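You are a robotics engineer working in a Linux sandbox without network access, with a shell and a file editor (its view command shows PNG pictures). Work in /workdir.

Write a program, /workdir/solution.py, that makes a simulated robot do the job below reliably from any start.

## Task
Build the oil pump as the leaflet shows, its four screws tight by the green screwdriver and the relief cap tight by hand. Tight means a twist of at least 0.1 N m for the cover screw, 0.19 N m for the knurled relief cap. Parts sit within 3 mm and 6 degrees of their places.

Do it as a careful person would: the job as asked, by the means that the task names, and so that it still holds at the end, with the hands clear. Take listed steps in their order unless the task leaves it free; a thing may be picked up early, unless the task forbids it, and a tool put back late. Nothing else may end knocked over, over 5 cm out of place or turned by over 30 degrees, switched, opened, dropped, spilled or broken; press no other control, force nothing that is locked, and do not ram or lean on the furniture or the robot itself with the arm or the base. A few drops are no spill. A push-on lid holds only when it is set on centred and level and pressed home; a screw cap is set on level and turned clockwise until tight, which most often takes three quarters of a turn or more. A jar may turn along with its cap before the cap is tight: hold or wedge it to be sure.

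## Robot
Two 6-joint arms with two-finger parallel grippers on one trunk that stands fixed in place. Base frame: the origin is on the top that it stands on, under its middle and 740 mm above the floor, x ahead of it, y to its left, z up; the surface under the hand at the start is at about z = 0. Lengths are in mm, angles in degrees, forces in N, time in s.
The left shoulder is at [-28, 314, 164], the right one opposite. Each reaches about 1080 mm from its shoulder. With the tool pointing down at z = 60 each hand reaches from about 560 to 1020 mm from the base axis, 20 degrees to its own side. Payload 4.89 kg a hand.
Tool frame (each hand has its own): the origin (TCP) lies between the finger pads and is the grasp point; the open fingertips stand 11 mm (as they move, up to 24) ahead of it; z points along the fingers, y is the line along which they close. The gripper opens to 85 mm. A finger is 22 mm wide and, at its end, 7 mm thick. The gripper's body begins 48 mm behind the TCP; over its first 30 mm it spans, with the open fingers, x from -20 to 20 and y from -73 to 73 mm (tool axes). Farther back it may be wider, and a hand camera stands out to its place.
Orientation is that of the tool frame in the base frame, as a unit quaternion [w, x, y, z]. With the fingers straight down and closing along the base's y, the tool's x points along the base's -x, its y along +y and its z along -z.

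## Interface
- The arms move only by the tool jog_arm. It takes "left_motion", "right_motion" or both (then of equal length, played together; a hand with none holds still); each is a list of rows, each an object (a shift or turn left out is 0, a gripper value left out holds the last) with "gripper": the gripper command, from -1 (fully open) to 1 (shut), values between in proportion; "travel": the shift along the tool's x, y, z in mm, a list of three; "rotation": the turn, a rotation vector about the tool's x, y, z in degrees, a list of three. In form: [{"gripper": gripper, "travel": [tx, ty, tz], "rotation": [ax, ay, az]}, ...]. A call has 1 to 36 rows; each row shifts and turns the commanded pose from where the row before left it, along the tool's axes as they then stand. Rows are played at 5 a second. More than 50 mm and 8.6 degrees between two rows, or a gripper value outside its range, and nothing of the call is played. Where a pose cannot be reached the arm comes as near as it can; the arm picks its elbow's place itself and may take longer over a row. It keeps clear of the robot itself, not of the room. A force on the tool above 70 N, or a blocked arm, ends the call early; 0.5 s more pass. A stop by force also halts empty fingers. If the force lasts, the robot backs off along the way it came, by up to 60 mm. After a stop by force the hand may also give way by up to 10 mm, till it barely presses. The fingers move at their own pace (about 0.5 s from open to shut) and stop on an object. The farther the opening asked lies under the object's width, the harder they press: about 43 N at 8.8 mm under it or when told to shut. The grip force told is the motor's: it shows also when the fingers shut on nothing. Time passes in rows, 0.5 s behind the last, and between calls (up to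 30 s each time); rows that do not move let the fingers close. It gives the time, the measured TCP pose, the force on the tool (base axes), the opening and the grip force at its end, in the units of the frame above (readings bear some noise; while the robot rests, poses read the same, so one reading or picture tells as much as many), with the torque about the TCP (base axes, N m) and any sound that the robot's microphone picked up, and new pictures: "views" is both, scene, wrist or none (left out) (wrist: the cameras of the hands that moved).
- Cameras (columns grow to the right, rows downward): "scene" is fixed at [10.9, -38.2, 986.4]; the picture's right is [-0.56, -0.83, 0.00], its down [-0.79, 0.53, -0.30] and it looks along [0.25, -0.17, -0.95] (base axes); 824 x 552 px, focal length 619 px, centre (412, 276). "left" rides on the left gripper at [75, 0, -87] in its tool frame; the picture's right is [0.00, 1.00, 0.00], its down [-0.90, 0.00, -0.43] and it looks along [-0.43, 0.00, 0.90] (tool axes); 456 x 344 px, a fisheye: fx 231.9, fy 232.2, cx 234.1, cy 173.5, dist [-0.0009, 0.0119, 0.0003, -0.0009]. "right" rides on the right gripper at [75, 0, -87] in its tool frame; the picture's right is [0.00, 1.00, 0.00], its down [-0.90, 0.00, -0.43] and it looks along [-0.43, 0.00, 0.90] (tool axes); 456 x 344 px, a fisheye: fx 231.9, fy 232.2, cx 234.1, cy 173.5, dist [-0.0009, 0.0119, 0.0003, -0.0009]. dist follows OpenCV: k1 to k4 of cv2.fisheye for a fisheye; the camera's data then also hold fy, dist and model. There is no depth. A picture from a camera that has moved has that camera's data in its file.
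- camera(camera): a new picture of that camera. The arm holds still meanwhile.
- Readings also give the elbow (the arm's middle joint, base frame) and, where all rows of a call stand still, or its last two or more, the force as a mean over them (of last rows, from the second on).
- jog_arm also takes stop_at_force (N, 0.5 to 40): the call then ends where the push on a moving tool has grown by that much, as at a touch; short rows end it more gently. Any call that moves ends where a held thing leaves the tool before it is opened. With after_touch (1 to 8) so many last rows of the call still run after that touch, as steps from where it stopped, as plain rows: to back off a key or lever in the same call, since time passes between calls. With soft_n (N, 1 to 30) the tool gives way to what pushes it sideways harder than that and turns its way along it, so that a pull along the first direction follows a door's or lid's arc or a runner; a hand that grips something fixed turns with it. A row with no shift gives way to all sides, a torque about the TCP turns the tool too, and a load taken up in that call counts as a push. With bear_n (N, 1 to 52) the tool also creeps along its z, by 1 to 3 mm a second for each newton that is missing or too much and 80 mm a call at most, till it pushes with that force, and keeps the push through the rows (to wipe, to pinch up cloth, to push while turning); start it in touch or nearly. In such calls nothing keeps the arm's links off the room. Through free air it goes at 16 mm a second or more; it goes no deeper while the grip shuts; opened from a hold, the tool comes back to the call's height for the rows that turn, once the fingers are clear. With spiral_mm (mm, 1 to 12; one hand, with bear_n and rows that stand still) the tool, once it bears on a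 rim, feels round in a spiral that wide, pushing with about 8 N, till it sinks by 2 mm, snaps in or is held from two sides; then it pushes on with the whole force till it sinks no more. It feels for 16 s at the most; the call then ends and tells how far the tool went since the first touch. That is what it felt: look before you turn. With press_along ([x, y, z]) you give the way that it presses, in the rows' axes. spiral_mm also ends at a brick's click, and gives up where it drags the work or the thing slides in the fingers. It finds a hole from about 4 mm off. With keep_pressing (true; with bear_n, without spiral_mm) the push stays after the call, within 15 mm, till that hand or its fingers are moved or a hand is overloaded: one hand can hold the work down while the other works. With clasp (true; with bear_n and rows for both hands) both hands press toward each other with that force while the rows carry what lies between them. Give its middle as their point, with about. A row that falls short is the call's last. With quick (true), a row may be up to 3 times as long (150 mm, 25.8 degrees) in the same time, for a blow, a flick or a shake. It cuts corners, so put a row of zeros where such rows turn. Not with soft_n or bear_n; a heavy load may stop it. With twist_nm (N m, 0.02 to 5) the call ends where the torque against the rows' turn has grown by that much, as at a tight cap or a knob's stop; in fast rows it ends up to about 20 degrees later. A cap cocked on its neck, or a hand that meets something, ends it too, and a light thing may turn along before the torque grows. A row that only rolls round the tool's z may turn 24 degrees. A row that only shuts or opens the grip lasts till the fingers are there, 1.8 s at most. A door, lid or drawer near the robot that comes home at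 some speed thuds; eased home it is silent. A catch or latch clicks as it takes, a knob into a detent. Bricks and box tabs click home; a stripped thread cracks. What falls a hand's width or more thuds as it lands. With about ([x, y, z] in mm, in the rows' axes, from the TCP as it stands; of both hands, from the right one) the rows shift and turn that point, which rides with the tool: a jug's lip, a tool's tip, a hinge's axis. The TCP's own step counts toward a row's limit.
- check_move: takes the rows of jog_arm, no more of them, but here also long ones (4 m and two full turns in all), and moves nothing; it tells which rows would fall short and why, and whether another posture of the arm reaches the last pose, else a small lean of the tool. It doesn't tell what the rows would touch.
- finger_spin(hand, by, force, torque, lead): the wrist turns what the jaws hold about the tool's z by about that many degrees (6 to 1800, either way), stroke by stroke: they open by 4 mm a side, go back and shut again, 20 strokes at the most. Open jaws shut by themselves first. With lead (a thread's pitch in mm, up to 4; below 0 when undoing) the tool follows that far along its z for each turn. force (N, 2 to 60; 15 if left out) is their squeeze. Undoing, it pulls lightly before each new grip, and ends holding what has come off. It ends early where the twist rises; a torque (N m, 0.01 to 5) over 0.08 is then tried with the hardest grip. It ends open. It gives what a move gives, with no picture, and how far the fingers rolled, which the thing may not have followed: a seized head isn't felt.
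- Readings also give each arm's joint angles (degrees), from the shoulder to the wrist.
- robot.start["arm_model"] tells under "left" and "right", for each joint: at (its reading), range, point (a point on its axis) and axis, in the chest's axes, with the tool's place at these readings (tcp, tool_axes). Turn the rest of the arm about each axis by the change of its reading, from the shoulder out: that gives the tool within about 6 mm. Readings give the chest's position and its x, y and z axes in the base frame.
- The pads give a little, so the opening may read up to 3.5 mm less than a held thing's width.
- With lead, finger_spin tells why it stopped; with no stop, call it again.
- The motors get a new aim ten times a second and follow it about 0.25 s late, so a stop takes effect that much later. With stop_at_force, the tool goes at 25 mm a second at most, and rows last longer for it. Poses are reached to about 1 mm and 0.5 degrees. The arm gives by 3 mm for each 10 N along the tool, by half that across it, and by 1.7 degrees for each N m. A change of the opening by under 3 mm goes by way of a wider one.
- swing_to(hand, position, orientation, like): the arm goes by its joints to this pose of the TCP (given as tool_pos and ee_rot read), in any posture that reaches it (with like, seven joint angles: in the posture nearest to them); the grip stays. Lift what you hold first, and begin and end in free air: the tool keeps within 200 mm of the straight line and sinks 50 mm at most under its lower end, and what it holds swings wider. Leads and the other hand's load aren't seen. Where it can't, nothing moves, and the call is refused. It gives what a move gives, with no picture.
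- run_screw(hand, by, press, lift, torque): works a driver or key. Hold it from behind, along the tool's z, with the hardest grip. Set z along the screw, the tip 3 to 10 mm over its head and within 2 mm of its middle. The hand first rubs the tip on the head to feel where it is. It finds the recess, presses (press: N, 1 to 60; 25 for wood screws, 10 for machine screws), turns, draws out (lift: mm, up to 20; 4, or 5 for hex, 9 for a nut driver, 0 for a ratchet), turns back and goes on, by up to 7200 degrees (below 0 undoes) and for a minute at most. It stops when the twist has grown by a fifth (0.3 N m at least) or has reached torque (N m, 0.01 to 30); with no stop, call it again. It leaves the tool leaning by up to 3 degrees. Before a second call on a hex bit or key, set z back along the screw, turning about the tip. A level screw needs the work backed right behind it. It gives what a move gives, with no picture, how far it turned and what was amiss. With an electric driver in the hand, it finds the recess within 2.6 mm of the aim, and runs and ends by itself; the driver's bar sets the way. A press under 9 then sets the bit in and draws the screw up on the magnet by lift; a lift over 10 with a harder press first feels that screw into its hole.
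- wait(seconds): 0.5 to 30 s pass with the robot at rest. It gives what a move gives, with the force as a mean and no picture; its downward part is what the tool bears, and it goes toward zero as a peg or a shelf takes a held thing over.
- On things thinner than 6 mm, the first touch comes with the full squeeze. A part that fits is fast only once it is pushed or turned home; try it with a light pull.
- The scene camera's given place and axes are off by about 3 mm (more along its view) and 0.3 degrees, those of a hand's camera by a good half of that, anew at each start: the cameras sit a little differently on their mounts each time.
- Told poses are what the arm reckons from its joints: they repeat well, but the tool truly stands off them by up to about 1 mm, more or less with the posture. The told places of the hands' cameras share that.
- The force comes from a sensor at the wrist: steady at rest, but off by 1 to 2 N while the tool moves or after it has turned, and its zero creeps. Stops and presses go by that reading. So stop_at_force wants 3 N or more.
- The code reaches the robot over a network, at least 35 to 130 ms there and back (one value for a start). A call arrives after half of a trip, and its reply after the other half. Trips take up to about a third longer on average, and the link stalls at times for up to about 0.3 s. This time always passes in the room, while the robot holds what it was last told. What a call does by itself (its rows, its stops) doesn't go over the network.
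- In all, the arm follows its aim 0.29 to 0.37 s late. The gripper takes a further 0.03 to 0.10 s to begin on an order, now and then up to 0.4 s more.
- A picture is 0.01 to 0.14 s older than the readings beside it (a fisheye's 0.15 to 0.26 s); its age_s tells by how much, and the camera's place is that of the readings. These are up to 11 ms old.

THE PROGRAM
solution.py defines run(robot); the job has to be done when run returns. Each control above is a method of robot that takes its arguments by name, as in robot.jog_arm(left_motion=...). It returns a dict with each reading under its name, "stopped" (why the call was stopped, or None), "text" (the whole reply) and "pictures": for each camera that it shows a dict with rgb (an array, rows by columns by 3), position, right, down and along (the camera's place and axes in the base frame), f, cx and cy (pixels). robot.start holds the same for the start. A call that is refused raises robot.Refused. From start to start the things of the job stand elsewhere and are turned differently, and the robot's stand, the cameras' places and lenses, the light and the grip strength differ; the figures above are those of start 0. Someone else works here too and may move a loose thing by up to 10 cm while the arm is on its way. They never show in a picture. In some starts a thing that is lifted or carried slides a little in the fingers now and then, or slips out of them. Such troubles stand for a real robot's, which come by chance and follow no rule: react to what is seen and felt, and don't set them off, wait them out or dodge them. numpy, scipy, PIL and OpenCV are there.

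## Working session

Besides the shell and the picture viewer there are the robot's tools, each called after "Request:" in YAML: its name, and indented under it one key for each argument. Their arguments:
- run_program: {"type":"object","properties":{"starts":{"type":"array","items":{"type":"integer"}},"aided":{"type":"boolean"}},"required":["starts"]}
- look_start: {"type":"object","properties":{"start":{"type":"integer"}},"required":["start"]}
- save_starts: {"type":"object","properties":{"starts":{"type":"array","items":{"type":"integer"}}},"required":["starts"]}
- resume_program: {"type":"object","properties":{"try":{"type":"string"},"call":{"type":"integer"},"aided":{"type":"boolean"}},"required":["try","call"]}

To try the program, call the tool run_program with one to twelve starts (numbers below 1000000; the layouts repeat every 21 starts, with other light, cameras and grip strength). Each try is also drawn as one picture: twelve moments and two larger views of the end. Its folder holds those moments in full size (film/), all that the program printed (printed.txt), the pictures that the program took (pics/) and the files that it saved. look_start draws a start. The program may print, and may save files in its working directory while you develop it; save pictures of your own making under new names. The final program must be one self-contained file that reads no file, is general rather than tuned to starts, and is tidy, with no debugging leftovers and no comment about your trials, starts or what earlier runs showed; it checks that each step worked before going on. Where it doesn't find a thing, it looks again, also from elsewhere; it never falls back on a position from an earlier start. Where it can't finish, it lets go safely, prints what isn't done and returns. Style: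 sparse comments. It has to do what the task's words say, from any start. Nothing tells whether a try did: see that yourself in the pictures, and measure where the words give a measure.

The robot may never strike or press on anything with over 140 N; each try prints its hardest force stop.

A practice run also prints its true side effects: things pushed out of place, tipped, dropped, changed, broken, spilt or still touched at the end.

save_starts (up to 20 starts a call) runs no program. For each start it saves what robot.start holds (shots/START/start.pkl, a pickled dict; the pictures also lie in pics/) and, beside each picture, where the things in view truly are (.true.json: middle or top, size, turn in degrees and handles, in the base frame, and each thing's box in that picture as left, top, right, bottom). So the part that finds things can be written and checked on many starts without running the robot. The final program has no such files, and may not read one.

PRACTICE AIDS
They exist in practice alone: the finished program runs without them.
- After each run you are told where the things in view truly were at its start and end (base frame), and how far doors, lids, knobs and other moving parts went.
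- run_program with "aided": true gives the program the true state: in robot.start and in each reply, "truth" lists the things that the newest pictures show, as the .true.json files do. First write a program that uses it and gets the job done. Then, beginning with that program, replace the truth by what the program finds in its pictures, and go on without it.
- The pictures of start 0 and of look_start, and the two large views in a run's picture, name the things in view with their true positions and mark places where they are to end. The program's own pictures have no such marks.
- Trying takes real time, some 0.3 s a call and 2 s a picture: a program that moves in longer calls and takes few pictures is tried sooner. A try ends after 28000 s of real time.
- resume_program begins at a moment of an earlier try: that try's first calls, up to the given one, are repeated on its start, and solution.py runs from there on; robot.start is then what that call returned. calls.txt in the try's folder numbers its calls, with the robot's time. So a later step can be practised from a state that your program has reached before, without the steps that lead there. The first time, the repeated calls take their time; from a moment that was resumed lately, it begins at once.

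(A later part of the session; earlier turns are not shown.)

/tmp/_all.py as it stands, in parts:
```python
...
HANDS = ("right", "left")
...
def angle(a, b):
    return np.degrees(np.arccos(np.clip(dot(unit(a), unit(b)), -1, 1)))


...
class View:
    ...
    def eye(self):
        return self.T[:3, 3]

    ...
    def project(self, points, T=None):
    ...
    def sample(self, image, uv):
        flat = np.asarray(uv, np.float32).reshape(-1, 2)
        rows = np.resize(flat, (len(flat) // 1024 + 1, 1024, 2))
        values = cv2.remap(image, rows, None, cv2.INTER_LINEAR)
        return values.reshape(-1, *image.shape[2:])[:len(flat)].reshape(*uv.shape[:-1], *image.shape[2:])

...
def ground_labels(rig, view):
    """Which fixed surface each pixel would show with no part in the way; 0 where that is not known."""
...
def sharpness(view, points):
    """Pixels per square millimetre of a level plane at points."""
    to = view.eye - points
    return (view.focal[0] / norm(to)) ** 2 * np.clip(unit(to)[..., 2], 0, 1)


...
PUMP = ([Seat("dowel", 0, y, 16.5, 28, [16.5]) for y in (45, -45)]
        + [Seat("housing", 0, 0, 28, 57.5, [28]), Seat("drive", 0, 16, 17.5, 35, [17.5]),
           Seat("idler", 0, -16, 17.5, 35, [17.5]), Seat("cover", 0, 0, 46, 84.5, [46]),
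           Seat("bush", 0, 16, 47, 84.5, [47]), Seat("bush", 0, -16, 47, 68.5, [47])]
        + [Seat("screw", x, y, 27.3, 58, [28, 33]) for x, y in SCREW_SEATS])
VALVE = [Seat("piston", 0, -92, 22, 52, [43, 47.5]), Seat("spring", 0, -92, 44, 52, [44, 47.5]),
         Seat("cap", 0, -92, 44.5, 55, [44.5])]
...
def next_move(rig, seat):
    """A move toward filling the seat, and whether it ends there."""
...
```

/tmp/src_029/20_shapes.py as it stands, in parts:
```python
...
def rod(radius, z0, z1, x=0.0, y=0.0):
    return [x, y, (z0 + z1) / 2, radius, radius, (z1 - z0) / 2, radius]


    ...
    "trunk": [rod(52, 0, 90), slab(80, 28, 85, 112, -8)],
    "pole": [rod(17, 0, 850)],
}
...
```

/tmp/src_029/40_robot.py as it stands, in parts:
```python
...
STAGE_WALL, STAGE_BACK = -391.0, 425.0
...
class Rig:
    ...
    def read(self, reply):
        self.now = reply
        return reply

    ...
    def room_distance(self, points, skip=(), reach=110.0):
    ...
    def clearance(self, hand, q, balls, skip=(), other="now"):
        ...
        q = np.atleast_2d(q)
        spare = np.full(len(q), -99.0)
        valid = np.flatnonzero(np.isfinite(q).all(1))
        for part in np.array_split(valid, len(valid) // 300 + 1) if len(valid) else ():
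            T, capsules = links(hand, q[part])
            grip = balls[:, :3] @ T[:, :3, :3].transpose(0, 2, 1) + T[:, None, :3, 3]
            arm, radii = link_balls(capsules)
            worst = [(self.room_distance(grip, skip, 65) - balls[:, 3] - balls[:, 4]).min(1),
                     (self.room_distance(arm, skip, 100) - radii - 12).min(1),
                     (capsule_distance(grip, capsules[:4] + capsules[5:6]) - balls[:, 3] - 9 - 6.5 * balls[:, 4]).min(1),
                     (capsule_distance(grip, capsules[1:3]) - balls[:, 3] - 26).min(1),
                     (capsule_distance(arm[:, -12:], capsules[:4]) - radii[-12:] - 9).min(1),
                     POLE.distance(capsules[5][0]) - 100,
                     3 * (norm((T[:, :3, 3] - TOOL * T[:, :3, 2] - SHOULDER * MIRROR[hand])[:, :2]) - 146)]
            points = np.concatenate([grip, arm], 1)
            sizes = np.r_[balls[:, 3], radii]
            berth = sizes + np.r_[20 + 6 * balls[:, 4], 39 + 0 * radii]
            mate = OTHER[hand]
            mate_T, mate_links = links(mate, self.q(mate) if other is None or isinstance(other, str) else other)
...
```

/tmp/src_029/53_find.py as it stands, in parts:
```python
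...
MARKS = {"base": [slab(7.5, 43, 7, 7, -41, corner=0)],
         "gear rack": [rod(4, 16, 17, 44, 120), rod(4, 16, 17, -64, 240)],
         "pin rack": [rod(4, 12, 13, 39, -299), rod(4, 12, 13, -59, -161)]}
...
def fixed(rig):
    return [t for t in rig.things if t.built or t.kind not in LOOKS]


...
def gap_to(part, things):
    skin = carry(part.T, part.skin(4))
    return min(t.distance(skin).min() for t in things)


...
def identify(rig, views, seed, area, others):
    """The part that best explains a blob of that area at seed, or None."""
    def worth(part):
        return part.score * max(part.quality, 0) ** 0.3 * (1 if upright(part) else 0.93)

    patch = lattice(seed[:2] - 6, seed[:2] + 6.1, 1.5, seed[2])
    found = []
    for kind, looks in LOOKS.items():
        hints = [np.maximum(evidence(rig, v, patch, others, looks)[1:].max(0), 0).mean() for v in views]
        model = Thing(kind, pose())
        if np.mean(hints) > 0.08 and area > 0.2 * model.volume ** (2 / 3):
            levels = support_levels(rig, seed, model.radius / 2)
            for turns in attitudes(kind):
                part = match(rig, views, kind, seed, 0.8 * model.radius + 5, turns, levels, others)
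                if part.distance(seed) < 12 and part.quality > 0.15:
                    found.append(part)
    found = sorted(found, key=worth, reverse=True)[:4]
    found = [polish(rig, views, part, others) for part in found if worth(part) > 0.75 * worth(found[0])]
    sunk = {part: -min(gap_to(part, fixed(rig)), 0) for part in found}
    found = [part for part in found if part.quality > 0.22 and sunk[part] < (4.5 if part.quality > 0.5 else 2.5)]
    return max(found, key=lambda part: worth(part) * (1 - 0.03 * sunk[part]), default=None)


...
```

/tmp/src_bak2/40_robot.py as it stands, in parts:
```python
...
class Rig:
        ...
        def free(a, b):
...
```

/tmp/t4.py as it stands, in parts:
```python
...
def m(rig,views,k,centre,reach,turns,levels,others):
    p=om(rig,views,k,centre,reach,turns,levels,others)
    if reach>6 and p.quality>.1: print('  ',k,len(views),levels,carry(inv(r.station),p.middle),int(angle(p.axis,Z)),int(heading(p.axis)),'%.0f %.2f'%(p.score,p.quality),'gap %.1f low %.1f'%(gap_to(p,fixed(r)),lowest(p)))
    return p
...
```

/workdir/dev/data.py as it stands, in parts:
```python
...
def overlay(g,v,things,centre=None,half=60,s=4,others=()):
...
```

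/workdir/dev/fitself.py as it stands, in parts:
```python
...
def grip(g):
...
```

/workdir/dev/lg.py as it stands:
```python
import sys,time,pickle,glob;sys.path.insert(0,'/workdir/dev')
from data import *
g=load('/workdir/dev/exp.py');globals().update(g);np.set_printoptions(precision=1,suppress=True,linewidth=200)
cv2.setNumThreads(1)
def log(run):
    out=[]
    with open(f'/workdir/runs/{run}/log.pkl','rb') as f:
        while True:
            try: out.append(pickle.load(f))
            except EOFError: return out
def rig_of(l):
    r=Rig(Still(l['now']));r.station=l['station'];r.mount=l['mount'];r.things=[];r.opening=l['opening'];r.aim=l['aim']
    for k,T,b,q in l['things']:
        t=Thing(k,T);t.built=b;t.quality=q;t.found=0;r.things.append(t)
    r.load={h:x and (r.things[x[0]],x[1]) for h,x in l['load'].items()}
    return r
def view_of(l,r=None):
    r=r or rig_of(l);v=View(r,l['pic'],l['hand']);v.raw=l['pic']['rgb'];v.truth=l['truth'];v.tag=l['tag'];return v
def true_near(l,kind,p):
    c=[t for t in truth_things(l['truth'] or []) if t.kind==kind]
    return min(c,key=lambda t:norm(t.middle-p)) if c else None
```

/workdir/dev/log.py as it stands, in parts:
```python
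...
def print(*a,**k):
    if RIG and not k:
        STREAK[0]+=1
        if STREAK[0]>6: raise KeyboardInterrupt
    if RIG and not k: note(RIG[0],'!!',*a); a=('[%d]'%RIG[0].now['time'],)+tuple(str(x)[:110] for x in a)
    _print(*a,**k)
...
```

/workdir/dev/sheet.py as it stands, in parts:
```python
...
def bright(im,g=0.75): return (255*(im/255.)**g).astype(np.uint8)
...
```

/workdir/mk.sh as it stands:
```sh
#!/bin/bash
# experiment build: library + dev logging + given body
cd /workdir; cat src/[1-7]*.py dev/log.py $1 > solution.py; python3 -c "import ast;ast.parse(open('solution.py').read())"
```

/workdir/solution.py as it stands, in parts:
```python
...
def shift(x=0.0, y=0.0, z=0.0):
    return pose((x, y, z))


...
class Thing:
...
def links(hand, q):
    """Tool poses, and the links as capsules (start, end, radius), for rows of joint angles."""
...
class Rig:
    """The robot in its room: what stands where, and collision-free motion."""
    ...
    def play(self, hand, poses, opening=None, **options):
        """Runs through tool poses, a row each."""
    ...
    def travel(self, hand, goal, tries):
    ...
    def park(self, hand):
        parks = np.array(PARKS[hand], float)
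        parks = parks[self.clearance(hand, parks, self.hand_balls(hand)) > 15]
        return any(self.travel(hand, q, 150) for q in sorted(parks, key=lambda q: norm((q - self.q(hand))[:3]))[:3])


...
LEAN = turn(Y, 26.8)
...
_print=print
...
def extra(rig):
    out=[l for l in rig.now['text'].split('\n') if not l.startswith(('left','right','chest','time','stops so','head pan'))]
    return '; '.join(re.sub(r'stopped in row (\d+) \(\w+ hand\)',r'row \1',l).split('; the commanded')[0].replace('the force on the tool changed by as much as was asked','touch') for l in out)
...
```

View /tmp/o.png

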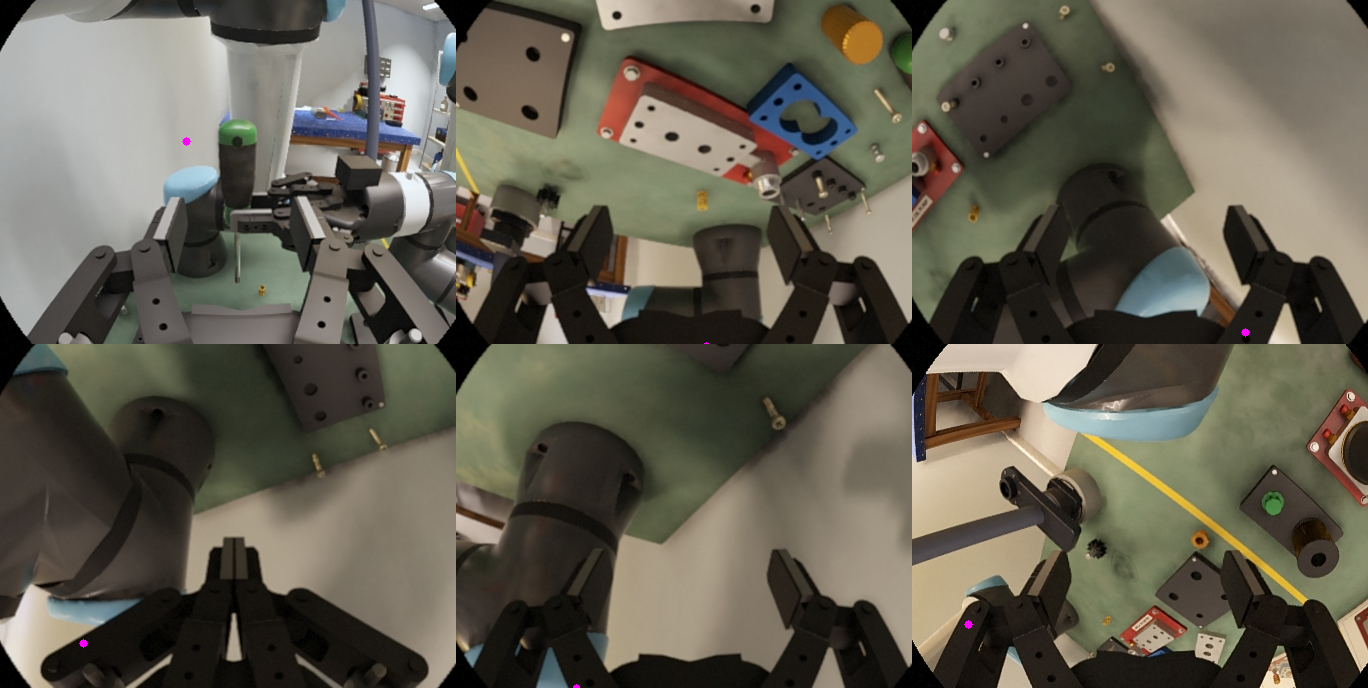

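```bash
cd /workdir; cat > /tmp/a2.py <<'E'
import sys;sys.path.insert(0,'/workdir/dev')
from lg import *
ims=[]
for run,i in (('029_start19',112),('029_start10',33)):
    l=log(run)[i]
    v=view_of(l); im=cv2.resize(bright(v.raw),None,fx=2,fy=2,interpolation=cv2.INTER_CUBIC)
    # floor grid and wall line
    for x in range(-2000,1,250):
        for y in range(-578,1000,250):
            u=v.project(np.array([x,y,-740.]))*2
            cv2.circle(im,tuple(int(a) for a in u),2,(255,0,255),-1)
            if y==-578 or x==-1000: cv2.putText(im,'%d,%d'%(x/10,y/10),tuple(int(a) for a in u),0,0.35,(255,255,0))
    ims.append(im)
cv2.imwrite('/tmp/o.png',np.hstack(ims)[...,::-1])
E
OMP_NUM_THREADS=1 python3 /tmp/a2.py
```

```text
(no output)
```

View /tmp/o.png

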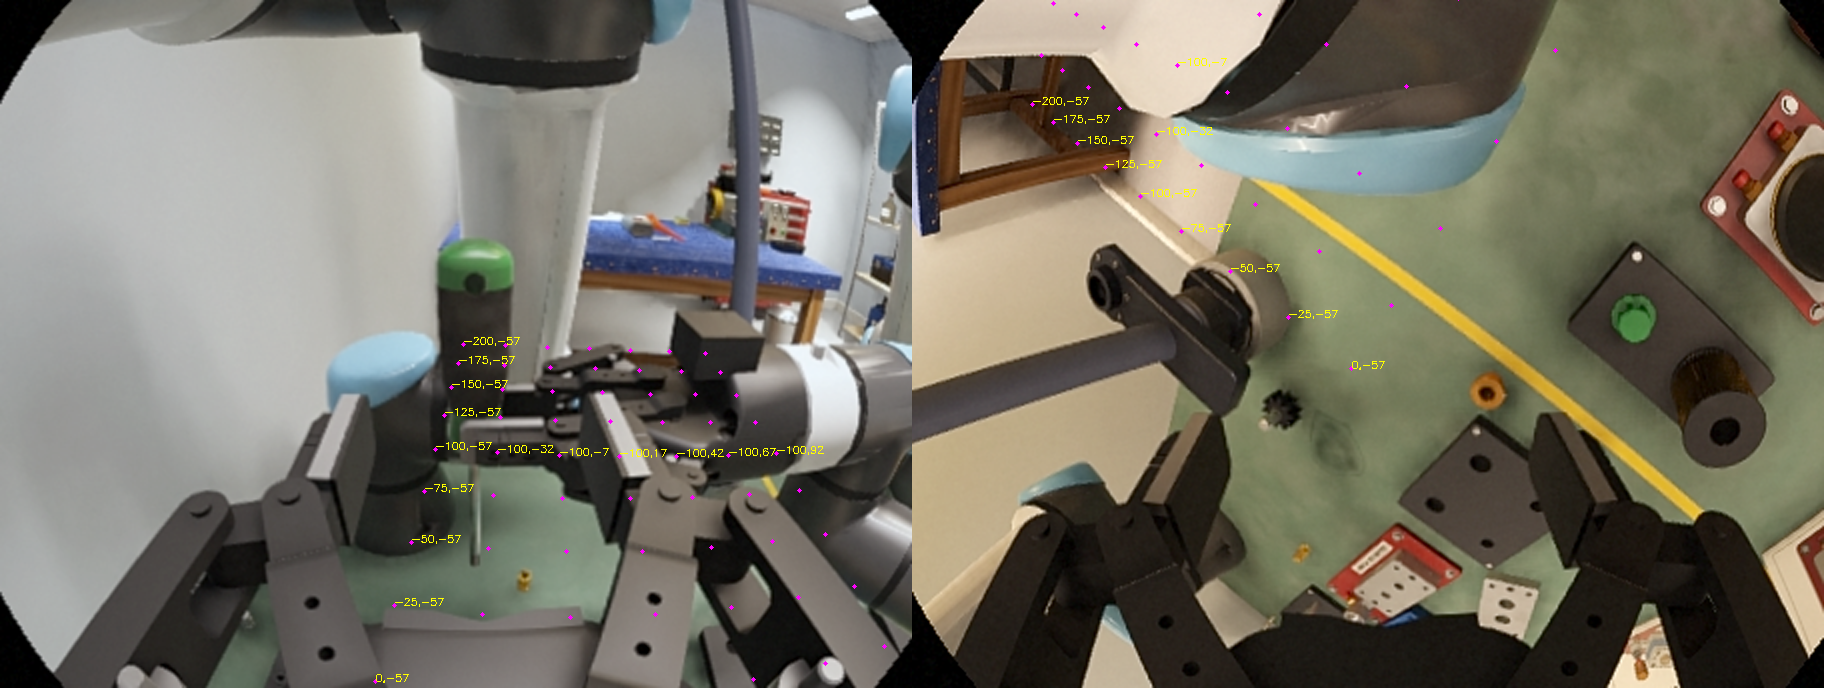

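```bash
cd /workdir; cp solution.py /tmp/solution_029.py; cat > /tmp/probe.py <<'E'

def run(robot):
    rig=Rig(robot)
    rig.station=shift(300,-187.5)
    rig.things[2:] = [Thing(kind, rig.station) for kind in ("base", "gear rack", "pin rack", "neighbour")]
    rig.things += [Thing("leaflet", rig.station @ shift(*at) @ LEAN) for at in ((185, -25), (227.5, 525))]
    rig.park('left')
    def to(q):
        q=np.array(q,float);a=rig.q('right')
        T=links('right',np.linspace(a,q,int(np.abs(q-a).max()/2)+2)[1:])[0]
        r=rig.play('right',T)
        _print(q,'->',rig.q('right'),'elbow',r['right_elbow'],extra(rig)[:200])
    _print(rig.travel('right',np.array([60,0,25,25,90,0.]),200))
    for pan in (80,90,95,100,105,110,120,110,100,95,90,80): to((pan,0,25,25,90,0))
    for pan in (80,90,95,100,105,110,100,95,90,80): to((pan,-5,25,20,90,0))
    for pan in (80,90,95,100,105,100,95,90,80): to((pan,0,35,35,90,0))
E
./mk.sh /tmp/probe.py
```

```text
(no output)
```

Request:
run_program:
  starts: [19]
  aided: true

```text
start 19: the program ran to its end; ended at 58 s after 33 calls; force stops 0; side effects: none; picture: runs/030_start19/film.png
truly, at the start (base frame, mm): dowel pin middle [260.0, -360.0, 25.0], turned -90.0 degrees; dowel pin middle [260.0, -398.0, 25.0], turned -90.0 degrees; gear housing middle [405.0, -98.0, 9.0], turned 159.0 degrees; long-shafted drive gear middle [319.0, 84.0, 34.0], turned -19.0 degrees; black idler gear middle [176.0, 2.0, 17.0], turned -95.0 degrees; pump cover middle [176.0, -128.0, 6.0], turned 40.0 degrees; bronze bush middle [148.0, 43.0, 10.0], turned 83.0 degrees; bronze bush middle [443.0, 8.0, 10.0], turned 135.0 degrees; relief piston middle [263.0, -542.0, 11.0], turned 63.0 degrees; relief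 spring middle [163.0, -258.0, 13.0], turned -152.0 degrees; cover screw middle [372.0, -287.0, 20.0], turned 50.0 degrees; cover screw middle [357.0, -353.0, 20.0], turned -37.0 degrees; cover screw middle [396.0, -475.0, 20.0], turned -8.0 degrees; cover screw middle [223.0, -521.0, 20.0], turned -29.0 degrees; knurled relief cap middle [386.0, -237.0, 19.0], turned 145.0 degrees; green cross screwdriver middle [467.0, -405.0, 15.0], turned -84.0 degrees
truly, at the end (base frame, mm): dowel pin middle [260.0, -360.0, 25.0], turned -90.0 degrees; dowel pin middle [260.0, -398.0, 25.0], turned -90.0 degrees; gear housing middle [405.0, -98.0, 9.0], turned 159.0 degrees; long-shafted drive gear middle [319.0, 84.0, 34.0], turned -19.0 degrees; black idler gear middle [176.0, 2.0, 17.0], turned -95.0 degrees; pump cover middle [176.0, -128.0, 6.0], turned 40.0 degrees; bronze bush middle [148.0, 43.0, 10.0], turned 83.0 degrees; bronze bush middle [443.0, 8.0, 10.0], turned 135.0 degrees; relief piston middle [263.0, -542.0, 11.0], turned 63.0 degrees; relief spring middle [163.0, -258.0, 13.0], turned -152.0 degrees; cover screw middle [372.0, -287.0, 20.0], turned 50.0 degrees; cover screw middle [357.0, -353.0, 20.0], turned -37.0 degrees; cover screw middle [396.0, -475.0, 20.0], turned -8.0 degrees; cover screw middle [223.0, -521.0, 20.0], turned -29.0 degrees; knurled relief cap middle [386.0, -237.0, 19.0], turned 145.0 degrees
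ow [57.2, -457.9, 587.0] hardest press of base, trunk or arm so far: 75 N
[100.  -5.  25.  20.  90.   0.] -> [99.6 -5.1 24.9 19.9 89.7 -0.4] elbow [58.9, -458.1, 586.9] hardest press of base, trunk or arm so far: 75 N
[105.  -5.  25.  20.  90.   0.] -> [104.8  -5.1  25.   20.   89.8  -0.1] elbow [62.9, -457.9, 586.9] hardest press of base, trunk or arm so far: 75 N
[110.  -5.  25.  20.  90.   0.] -> [106.4  -4.6  24.8  19.8  89.8  -0.2] elbow [63.2, -455.1, 588.0] the right upper arm leant on something, up to 53 N; hardest press of base, trunk or arm so far: 75 N; row 3: the arm was blocked (upper arm on something outside)
[100.  -5.  25.  20.  90.   0.] -> [99.7 -4.9 24.8 19.7 89.9 -0.4] elbow [58.9, -457.1, 587.1] the right upper arm leant on something, up to 9 N; hardest press of base, trunk or arm so far: 75 N
[95. -5. 25. 20. 90.  0.] -> [94.9 -5.2 25.3 20.2 90.  -0.1] elbow [55.9, -459.0, 586.9] hardest press of base, trunk or arm so far: 75 N
[90. -5. 25. 20. 90.  0.] -> [89.8 -5.1 25.2 20.1 89.8 -0.3] elbow [53.0, -457.9, 587.1] hardest press of base, trunk or arm so far: 75 N
[80. -5. 25. 20. 90.  0.] -> [79.9 -5.  25.  19.9 90.   0. ] elbow [47.1, -456.0, 587.0] hardest press of base, trunk or arm so far: 75 N
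[80.  0. 35. 35. 90.  0.] -> [80.   0.2 34.8 34.8 90.1  0.1] elbow [53.1, -418.0, 589.1] hardest press of base, trunk or arm so far: 75 N
[90.  0. 35. 35. 90.  0.] -> [88.1  0.2 34.6 34.7 90.  -0.1] elbow [53.1, -418.0, 589.1] hardest press of base, trunk or arm so far: 75 N
[95.  0. 35. 35. 90.  0.] -> [88.1  0.1 34.7 34.9 90.   0. ] elbow [52.9, -419.0, 588.7] hardest press of base, trunk or arm so far: 75 N
[100.   0.  35.  35.  90.   0.] -> [88.1  0.1 34.7 34.9 90.   0. ] elbow [52.9, -419.0, 588.7] hardest press of base, trunk or arm so far: 75 N
[105.   0.  35.  35.  90.   0.] -> [88.1  0.1 34.7 34.9 90.   0. ] elbow [52.9, -419.0, 588.7] hardest press of base, trunk or arm so far: 75 N
[100.   0.  35.  35.  90.   0.] -> [88.1  0.1 34.7 34.9 90.   0. ] elbow [52.9, -419.0, 588.7] hardest press of base, trunk or arm so far: 75 N
[95.  0. 35. 35. 90.  0.] -> [88.1  0.1 34.7 34.9 90.   0. ] elbow [52.9, -419.0, 588.7] hardest press of base, trunk or arm so far: 75 N
[90.  0. 35. 35. 90.  0.] -> [88.1  0.1 34.7 34.9 90.   0. ] elbow [52.9, -419.0, 588.7] hardest press of base, trunk or arm so far: 75 N
[80.  0. 35. 35. 90.  0.] -> [80.1  0.3 34.5 34.5 90.1  0.2] elbow [53.0, -416.9, 588.8] hardest press of base, trunk or arm so far: 75 N
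```

```bash
cd /workdir; head -24 runs/030_start19/printed.txt | cut -c1-260
```

```text
True
[80.  0. 25. 25. 90.  0.] -> [79.9 -0.1 25.1 25.1 89.9  0. ] elbow [52.7, -419.0, 589.1] 
[90.  0. 25. 25. 90.  0.] -> [90.1  0.6 24.1 24.4 90.1  0.2] elbow [52.9, -415.9, 589.0] 
[95.  0. 25. 25. 90.  0.] -> [94.9  0.1 24.9 24.9 89.8  0. ] elbow [53.1, -419.8, 589.0] 
[100.   0.  25.  25.  90.   0.] -> [100.    0.1  24.9  25.   89.9   0. ] elbow [53.2, -420.7, 589.2] 
[105.   0.  25.  25.  90.   0.] -> [105.1   0.1  25.   25.   90.    0.2] elbow [53.2, -420.7, 589.2] 
[110.   0.  25.  25.  90.   0.] -> [110.1  -0.1  25.2  25.1  90.2   0.1] elbow [54.1, -423.1, 588.9] 
[120.   0.  25.  25.  90.   0.] -> [118.7   1.9  23.3  24.5  90.2  -1. ] elbow [47.0, -411.1, 589.1] the right upper arm leant on something, up to 77 N; hardest press of base, trunk or arm so far: 75 N; row 5: the arm was blocked (upper arm on something outsid
[110.   0.  25.  25.  90.   0.] -> [110.    0.1  24.8  24.7  90.    0.2] elbow [52.8, -420.9, 589.0] hardest press of base, trunk or arm so far: 75 N
[100.   0.  25.  25.  90.   0.] -> [99.8 -0.2 25.3 25.1 90.  -0.2] elbow [53.0, -423.2, 589.0] hardest press of base, trunk or arm so far: 75 N
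[95.  0. 25. 25. 90.  0.] -> [94.8  0.1 24.7 24.8 89.8 -0.2] elbow [53.1, -420.1, 589.0] hardest press of base, trunk or arm so far: 75 N
[90.  0. 25. 25. 90.  0.] -> [89.7  0.  24.8 24.8 89.7 -0.2] elbow [53.1, -420.1, 589.0] hardest press of base, trunk or arm so far: 75 N
[80.  0. 25. 25. 90.  0.] -> [80.  -0.2 25.2 25.2 90.   0. ] elbow [53.1, -420.1, 589.0] hardest press of base, trunk or arm so far: 75 N
[80. -5. 25. 20. 90.  0.] -> [80.  -5.3 25.4 20.4 90.  -0.1] elbow [46.0, -457.0, 587.1] hardest press of base, trunk or arm so far: 75 N
[90. -5. 25. 20. 90.  0.] -> [90.5 -5.  25.1 20.1 90.3  0.4] elbow [52.9, -457.0, 586.9] hardest press of base, trunk or arm so far: 75 N
[95. -5. 25. 20. 90.  0.] -> [95.4 -5.  25.2 20.2 90.4  0.4] elbow [57.2, -457.9, 587.0] hardest press of base, trunk or arm so far: 75 N
[100.  -5.  25.  20.  90.   0.] -> [99.6 -5.1 24.9 19.9 89.7 -0.4] elbow [58.9, -458.1, 586.9] hardest press of base, trunk or arm so far: 75 N
[105.  -5.  25.  20.  90.   0.] -> [104.8  -5.1  25.   20.   89.8  -0.1] elbow [62.9, -457.9, 586.9] hardest press of base, trunk or arm so far: 75 N
[110.  -5.  25.  20.  90.   0.] -> [106.4  -4.6  24.8  19.8  89.8  -0.2] elbow [63.2, -455.1, 588.0] the right upper arm leant on something, up to 53 N; hardest press of base, trunk or arm so far: 75 N; row 3: the arm was blocked (upper arm on something outsid
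[100.  -5.  25.  20.  90.   0.] -> [99.7 -4.9 24.8 19.7 89.9 -0.4] elbow [58.9, -457.1, 587.1] the right upper arm leant on something, up to 9 N; hardest press of base, trunk or arm so far: 75 N
[95. -5. 25. 20. 90.  0.] -> [94.9 -5.2 25.3 20.2 90.  -0.1] elbow [55.9, -459.0, 586.9] hardest press of base, trunk or arm so far: 75 N
[90. -5. 25. 20. 90.  0.] -> [89.8 -5.1 25.2 20.1 89.8 -0.3] elbow [53.0, -457.9, 587.1] hardest press of base, trunk or arm so far: 75 N
[80. -5. 25. 20. 90.  0.] -> [79.9 -5.  25.  19.9 90.   0. ] elbow [47.1, -456.0, 587.0] hardest press of base, trunk or arm so far: 75 N
[80.  0. 35. 35. 90.  0.] -> [80.   0.2 34.8 34.8 90.1  0.1] elbow [53.1, -418.0, 589.1] hardest press of base, trunk or arm so far: 75 N
```

View /workdir/runs/030_start19/film.png

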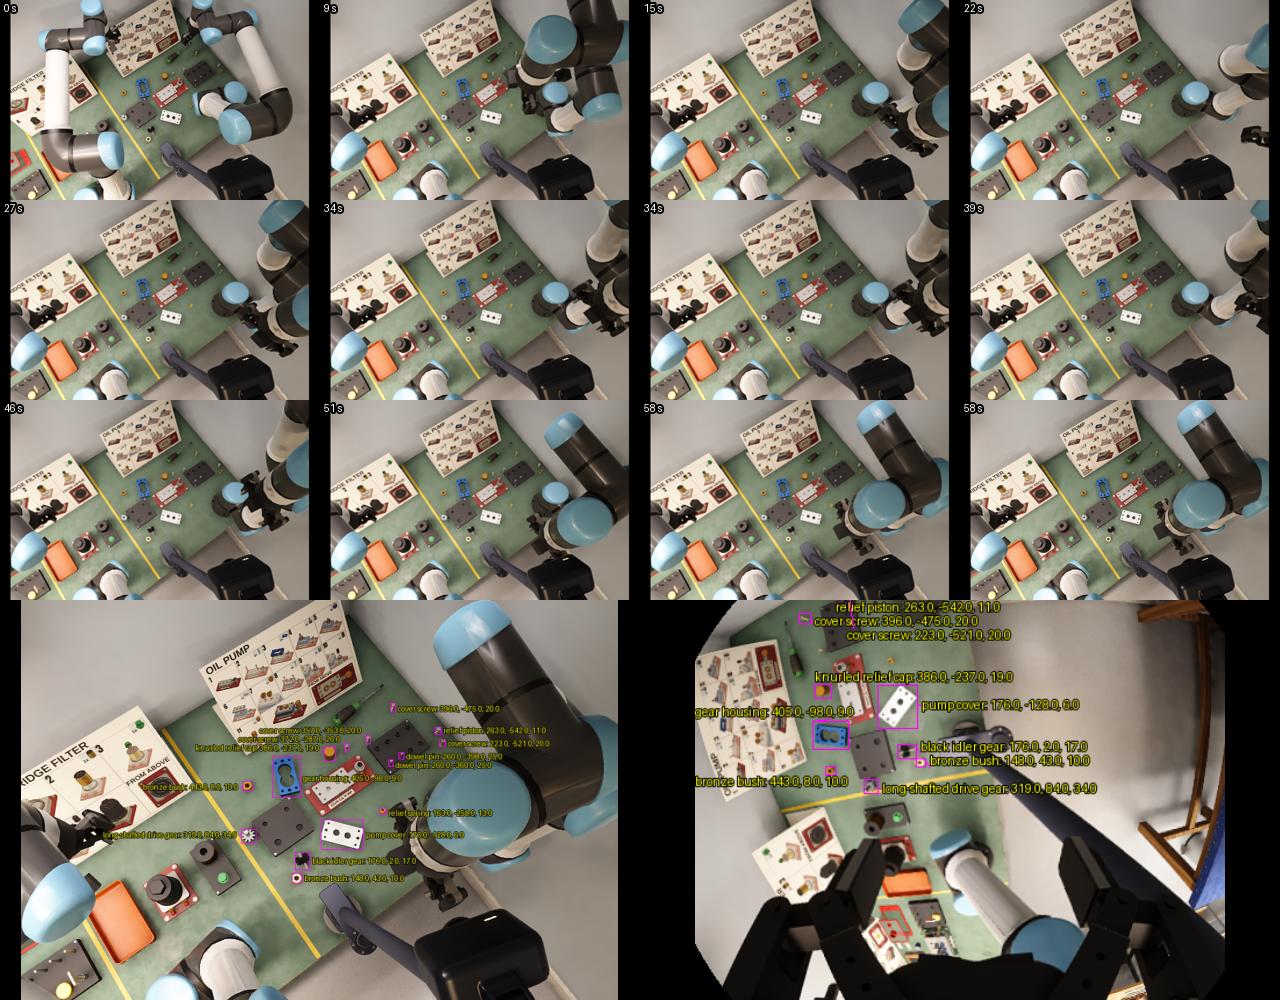

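```bash
cd /workdir; python3 - <<'E'
import re
p='src/40_robot.py';s=open(p).read()
s=s.replace("""                     (self.room_distance(arm, skip, 100) - radii - 12).min(1),
""","""                     (self.room_distance(arm, skip, 100) - radii - 12).min(1),
                     (arm[:, :15, 1] - self.station[1, 3] - STAGE_WALL - radii[:15] - 36).min(1),
""")
open(p,'w').write(s)
p='src/20_shapes.py';s=open(p).read()
s=s.replace('''"pole": [rod(17, 0, 850)],''','''"pole": [rod(17, 0, 850), rod(100, 700, 900, 80)],''')
open(p,'w').write(s)
E
cat dev/off.py | head -60; sed -n 40,46p runs/029_start10/trace.txt | cut -c1-260; sed -n 54,56p runs/029_start10/trace.txt | cut -c1-260; cat /tmp/t4.py
```

```text
import glob,json,pickle,sys
def load(*files,pattern='/workdir/src/[1-9]*.py'):
    g={}
    src=''.join(open(f).read() for f in sorted(glob.glob(pattern)))+''.join(open(f).read() for f in files)
    src=src.replace('spare[part] = np.min(worst, 0)','spare[part] = np.min(worst, 0);self.worst=np.array(worst)')
    open('/tmp/_all.py','w').write(src)
    exec(compile(src,'/tmp/_all.py','exec'),g); return g
class Fake:
    def __init__(s,n):
        s.start=pickle.load(open(f'/workdir/shots/{n}/start.pkl','rb'))
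        seen=[]
        for f in glob.glob(f'/workdir/shots/{n}/**/*.true.json',recursive=True):
            t=json.load(open(f))
            for x in (t if isinstance(t,list) else t.get('things',t)):
                if not any(y['name']==x['name'] and y['centre']==x['centre'] for y in seen): seen.append(x)
        s.start['truth']=seen
[435 p44 c223]   proud drive -0.8
[435 p44 c223] DONE drive
[435 p44 c223] TAKE idler [-211.9  121.5   26.3] tilt 0 left cost 1.0 w12/28 pitch 0 to [ -0.  -16.   17.5] 0
[445 p45 c229]   there True true-belief [-1.3 -0.1  0.5] tilt 0
[451 p45 c232]   gap 12.2 off [-0.4  0.   0.3]
[455 p45 c235] !! setback: stopped on the way: stopped in row 1 (left hand): the held thing left the tool; the commanded pose is now the measured one
[504 p51 c258] searched [-212.2  121.3  104.4] 130 []
[754 p79 c367] survey [ 300.8 -187.3   -0.7] extra {} missing {'idler': 1} real 1042
[976 p108 c464] survey [ 300.8 -187.3   -0.7] extra {} missing {'idler': 1} real 1276
[976 p108 c464] !! setback: no idler is to be seen
import sys;sys.path.insert(0,'/workdir/dev')
from lg import *
L=log(sys.argv[1]);sel=list(range(int(sys.argv[2]),int(sys.argv[3])));kind=sys.argv[4]
r=rig_of(L[sel[-1]]);ls=[L[i] for i in sel]
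nxt=rig_of(L[min(sel[-1]+1,len(L)-1)]);r.station=nxt.station;r.mount=nxt.mount;r.things=nxt.things
vs=[view_of(l) for l in ls]
for v in vs: v.T=v.told@r.mount[v.hand]
tr=[t for l in ls for t in l['truth'] or [] if NAMES.get(t['name'])==kind] if 0 else [t for l in ls for t in l['truth'] or [] if kind in t['name']]
print(tr[-1],carry(inv(r.station),tr[-1]['centre']))
c=np.array(tr[-1]['centre'],float)
om=g['match'];op=g['polish'];C=[]
def m(rig,views,k,centre,reach,turns,levels,others):
    p=om(rig,views,k,centre,reach,turns,levels,others)
    if reach>6 and p.quality>.1: print('  ',k,len(views),levels,carry(inv(r.station),p.middle),int(angle(p.axis,Z)),int(heading(p.axis)),'%.0f %.2f'%(p.score,p.quality),'gap %.1f low %.1f'%(gap_to(p,fixed(r)),lowest(p)))
    return p
def po(*a):
    p=op(*a);C.append((p,a[1]));print('POL',p.kind,carry(inv(r.station),p.middle),int(angle(p.axis,Z)),int(heading(p.axis)),'%.0f %.2f'%(p.score,p.quality),'gap %.1f low %.1f'%(gap_to(p,fixed(r)),lowest(p)));return p
g['match']=m;g['polish']=po
n=len(r.things);discover(r,vs,c[:2]-45,c[:2]+45)
if C:
    p,near=C[0];ims=[overlay(g,v,[p],half=60,s=4) for v in near];ims+=[ims[0]*0]*(6-len(ims))
    cv2.imwrite('/tmp/o.png',np.vstack([np.hstack(ims[:3]),np.hstack(ims[3:6])])[...,::-1])
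```

```bash
cd /workdir; cat > /tmp/a3.py <<'E'
import sys;sys.path.insert(0,'/workdir/dev')
from lg import *
L=log('029_start10')
tr=[t for l in L[45:] for t in l['truth'] or [] if 'idler' in t['name']]
print(tr[-1]);P=np.array(tr[-1]['centre'],float)
vs=[view_of(l) for l in L[45:79]]
ims=[]
for i,v in enumerate(vs):
    w=sharpness(v,P);u=v.project(P);fr=v.sample(v.free.view(np.uint8),u[None])[0]
    if w>0.25 and 0<u[0]<456 and 0<u[1]<344:
        print(i+45,v.hand,v.eye.round(),'%.2f'%w,fr)
        r=rig_of(L[45+i]);lab=ground_labels(r,v)
        raw=v.raw.copy();
        a=overlay(g,v,[],P,45,3);v.raw=(raw*(0.4+0.6*(lab>0))[...,None]).astype(np.uint8);b=overlay(g,v,[],P,45,3)
        ims.append(np.vstack([a,b]))
ims=ims[:12];ims+=[ims[0]*0]*(12-len(ims))
cv2.imwrite('/tmp/o.png',np.vstack([np.hstack(ims[:6]),np.hstack(ims[6:])])[...,::-1])
E
OMP_NUM_THREADS=1 python3 /tmp/a3.py
```

```text
{'name': 'black idler gear', 'centre': [56.0, -41.0, 22.0], 'size': [38.0, 37.0, 51.0], 'yaw': -156.0, 'tilt': 40, 'foot_top_z': [-14.0, 59.0]}
45 right [ 200. -118.  231.] 0.60 1
46 right [253.  77. 231.] 0.37 1
47 right [ 37.  46. 231.] 0.96 1
48 right [ 34.  -5. 231.] 1.16 1
49 right [ 176. -149.  232.] 0.61 1
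50 right [ -99. -161.  213.] 0.50 1
67 right [ 262. -162.  221.] 0.36 1
68 right [130.  21. 240.] 0.87 1
69 right [319.  -6. 239.] 0.29 1
76 right [ 16. 164. 190.] 0.47 1
```

View /tmp/o.png

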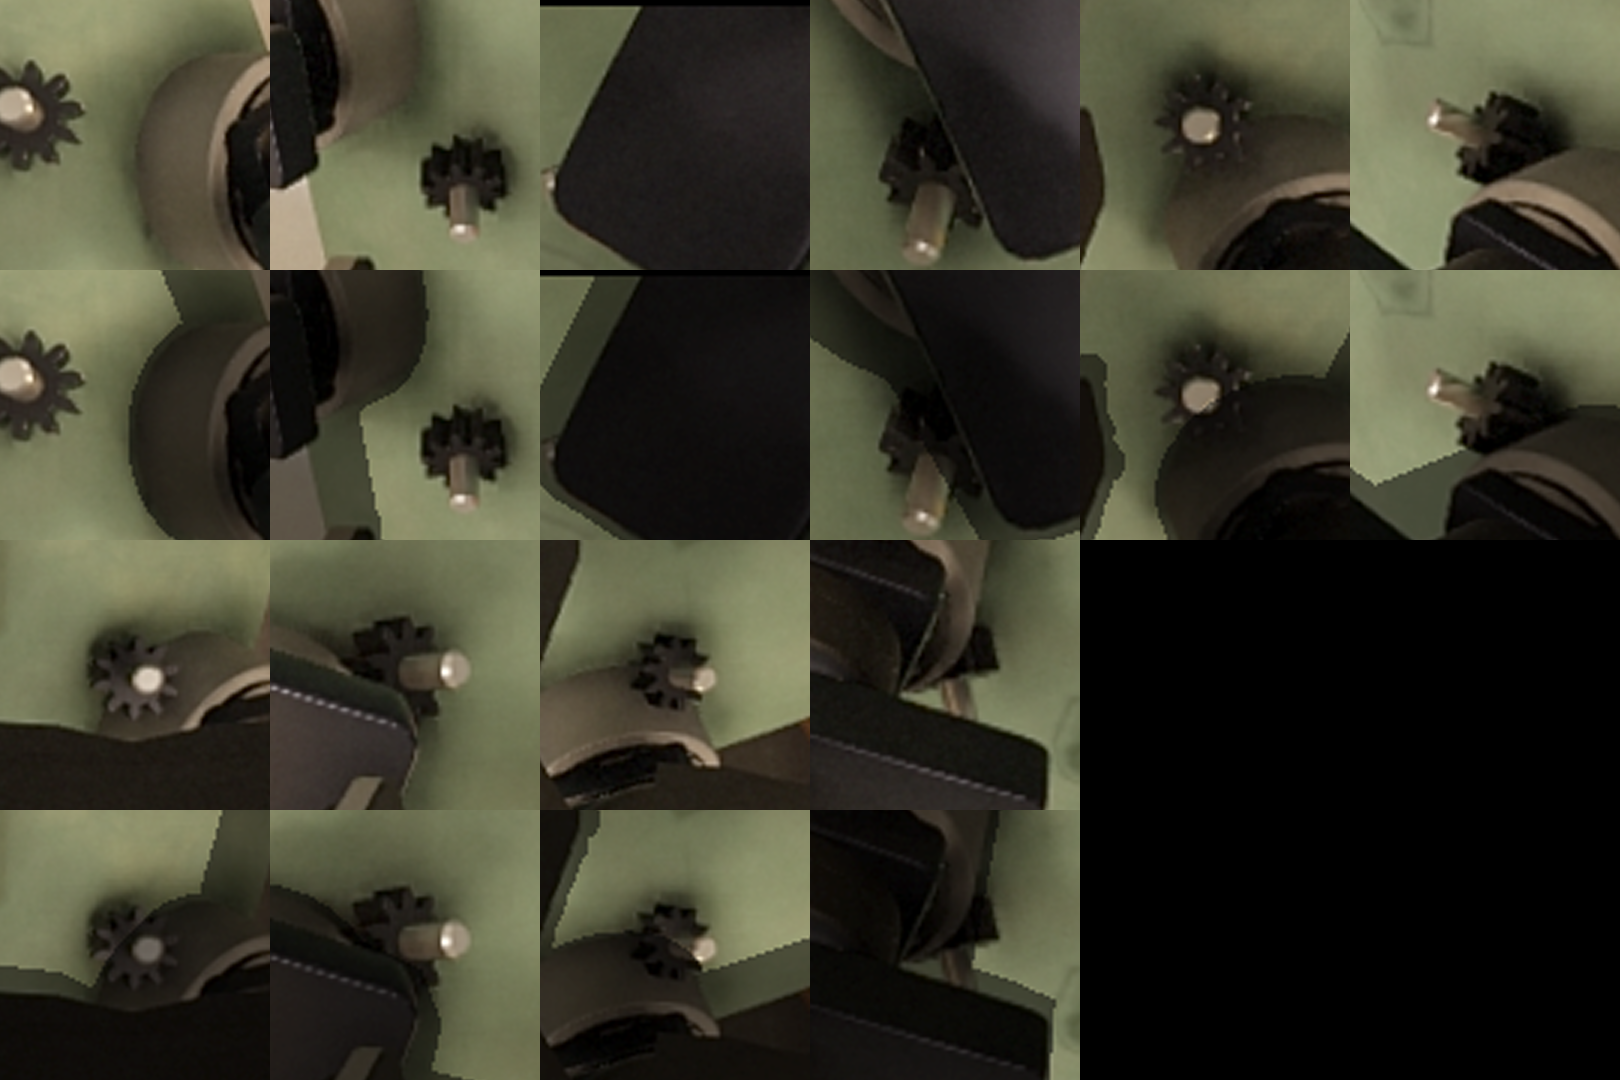

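```bash
cd /workdir; export OMP_NUM_THREADS=1; python3 /tmp/t4.py 029_start10 46 51 idler 2>&1 | tail -20;  python3 /tmp/t4.py 029_start10 51 79 idler 2>&1 | tail -20
```

```text
{'name': 'black idler gear', 'centre': [56.0, -41.0, 22.0], 'size': [38.0, 37.0, 51.0], 'yaw': -156.0, 'tilt': 40, 'foot_top_z': [-14.0, 59.0]} [-244.7  146.6   22.8]
{'name': 'black idler gear', 'centre': [56.0, -41.0, 22.0], 'size': [38.0, 37.0, 51.0], 'yaw': -156.0, 'tilt': 40, 'foot_top_z': [-14.0, 59.0]} [-244.7  146.6   22.8]
   dowel 4 [0] [-235.7  138.3   21.3] 0 0 123 0.30 gap 25.6 low 0.0
   dowel 4 [0] [-241.   144.9    4.7] 89 80 122 0.19 gap 11.3 low 0.0
   idler 4 [0] [-248.9  152.2   26.3] 0 0 362 0.32 gap -8.3 low 0.0
   idler 4 [0] [-242.   147.6   23.9] 41 -40 667 0.45 gap -4.8 low -0.0
   idler 4 [0] [-244.3  147.6   23.2] 70 -59 381 0.28 gap -7.3 low 0.0
   idler 4 [0] [-248.9  154.5   19.4] 89 119 367 0.29 gap -15.3 low 0.0
   idler 4 [0] [-246.6  154.5   18.8] 120 119 486 0.33 gap -9.9 low -0.0
   piston 4 [0] [-241.5  136.5   11.8] 0 0 143 0.26 gap 19.2 low 0.0
   piston 4 [0] [-245.2  135.6    7.6] 89 0 141 0.24 gap 11.4 low 0.0
POL idler [-243.3  147.4   23.3] 40 -36 696 0.49 gap -5.7 low -0.7
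```

```bash
cd /workdir; export OMP_NUM_THREADS=1; python3 - <<'E'
p='src/53_find.py';s=open(p).read()
s=s.replace("""    sunk = {part: -min(gap_to(part, fixed(rig)), 0) for part in found}
""","""    sunk = {part: -min(gap_to(part, [t for t in rig.things if t.built or t.kind in MARKS]), 0) for part in found}
""")
open(p,'w').write(s)
E
cat >> /tmp/t4.py <<'E'
if len(sys.argv)>5:
    r.load={h:None for h in HANDS}
    seat=next(s for s in PUMP+VALVE if s.kind==kind)
    t=time.time();m,direct=next_move(r,seat);print(m.part.kind,m.hand,m.cost,m.width,m.opening,angle(m.grip[:3,2],-Z),direct,time.time()-t, (m.part.T@m.hold@m.grip)[:3,2:].T)
E
python3 /tmp/t4.py 029_start10 51 79 idler 1 2>&1 | tail -3; cat dev/dry.py | head -120
```

```text
POL idler [-243.3  147.4   23.3] 40 -36 696 0.49 gap -5.7 low -0.7
idler right 1.348980303264229 12 28 0.0 True 0.7895922660827637 [[ -0.5   0.4  -0.8]
 [ 75.3 -53.6  48.3]]
"""kinematic dry run: no vision, no contact"""
import sys,os;sys.path.insert(0,'/workdir/dev')
from t_plan import *
import t_plan
class Dry:
    class Refused(Exception): pass
    def __init__(s,start):
        s.start=start;s.now={k:v for k,v in start.items() if k not in('pictures','truth')};s.now['stopped']=None;s.now['text']='';s.width={h:0 for h in HANDS}
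        r=Rig(s);s.T={h:r.tool(h) for h in HANDS};s.calls=0
    def reply(s,dt=0.5):
        s.now=dict(s.now);s.now['time']+=dt;s.calls+=1;return s.now
    def jog_arm(s,left_motion=None,right_motion=None,**k):
        h,rows=('left',left_motion) if left_motion else('right',right_motion)
        s.now=dict(s.now);s.now['stopped']=None
        for row in rows:
            T=s.T[h]@pose(row['travel'])@turn(row['rotation']);q=joints(h,T)[0]
            if not np.isfinite(q).all(): print('UNREACHABLE',h,T[:3,3],s.now[h+'_joint angles']);break
            s.T[h]=T;s.now[h+'_joint angles']=list(np.insert(q,2,0))
        x,y,z,w=Rotation.from_matrix(s.T[h][:3,:3]).as_quat();s.now[h+'_ee_rot']=[w,x,y,z];s.now[h+'_tool_pos']=list(s.T[h][:3,3])
        s.now[h+'_finger_gap']=max((1-rows[-1]['gripper'])*42.5,s.width[h] if rows[-1]['gripper']>.99 else 0)
        return s.reply(.5+.2*len(rows))
    def run_screw(s,**k):
        s.jog_arm(right_motion=[dict(gripper=1,travel=[0,0,6],rotation=[0,0,0])]);return dict(s.reply(),stopped='the twist has grown',text='turned: 1900')
    def finger_spin(s,**k): return dict(s.reply(),stopped='the twist has grown',text='fingers rolled: 1000')
G=g
def dry(n,edit=None,which=lambda name:True):
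    r0=scene(n);rob=Dry(r0.robot.start);r=Rig(rob);r.station=r0.station;r.things=r0.things
    for t in r.things: t.quality=.7;t.found=0
    if edit: edit(r)
    og=G['grasp']
    def gr(rig,h,p,grip,w): rob.width[h]=w;og(rig,h,p,grip,w)
    ot=G['take'];out=[]
    def tk(rig,m):
        if m.cost>3 or m.part.kind=="driver" and m.goal is not None: out.append('%s(%d) %s c%.1f w%d p%d->%d'%(m.part.kind,angle(m.part.axis,Z),m.hand[0],m.cost,m.width,angle(m.grip[:3,2],-Z),angle(m.goal[:3,2],Z)))
        ot(rig,m)
    osp=G['stands_proud'];osc=G['screwing_pose']
    def sp(rig,part,*a):
        v=osp(rig,part,*a)
        if v==0: out.append('nofeel '+part.kind)
        return 0
    def sc(rig,tip):
        T=osc(rig,tip)
        if angle(T[:3,2],-Z)>.5: out.append('lean %.1f'%angle(T[:3,2],-Z))
        return T
    def rec(rig,part,*a):
        if part.kind=='driver': part.T=resting(part,pose(part.middle*[1,1,0]),turn(Z,heading(part.axis))@turn(Y,86.5))
        part.T=shift(z=-lowest(part))@part.T
    osk=G['sink']
    def sk(rig,h,T,*a,**k):
        if h=='right' and held_from_behind(rig) and rig.load[h][0].kind=='driver': T=shift(z=max(0,61.5-(T@rig.load[h][1])[2,3]))@T
        return osk(rig,h,T,*a,**k)
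    patch=dict(sink=sk,grasp=gr,take=tk,stands_proud=sp,screwing_pose=sc,snap=lambda rig,h:None,still_there=lambda *a:True,fit_edges=lambda *a,**k:None,unmasked=lambda v:v,support=lambda t,v,m,o:np.zeros(len(m)),recover=rec,survey=lambda rig:None)
    old={k:G[k] for k in patch};G.update(patch);t0=time.time()
    try:
        for name,act in steps()[1:]:
            if not which(name): continue
            if name.startswith('fit') and not any(t.kind==name.split()[2] for t in loose(r)):
                s=act.__defaults__[0];t=Thing(s.kind,r.station@shift(s.x,s.y,s.z));t.built=True;r.things.append(t);continue
            if not persist(r,act,6): out.append('FAILED '+name)
        persist(r,stand_down,2)
    finally: G.update(old)
    print(n,'cpu %d sim %d calls %d'%(time.time()-t0,r.now['time'],rob.calls),out,flush=True)
    return r
if __name__=='__main__':
    for n in map(int,sys.argv[1:]): dry(n)
```

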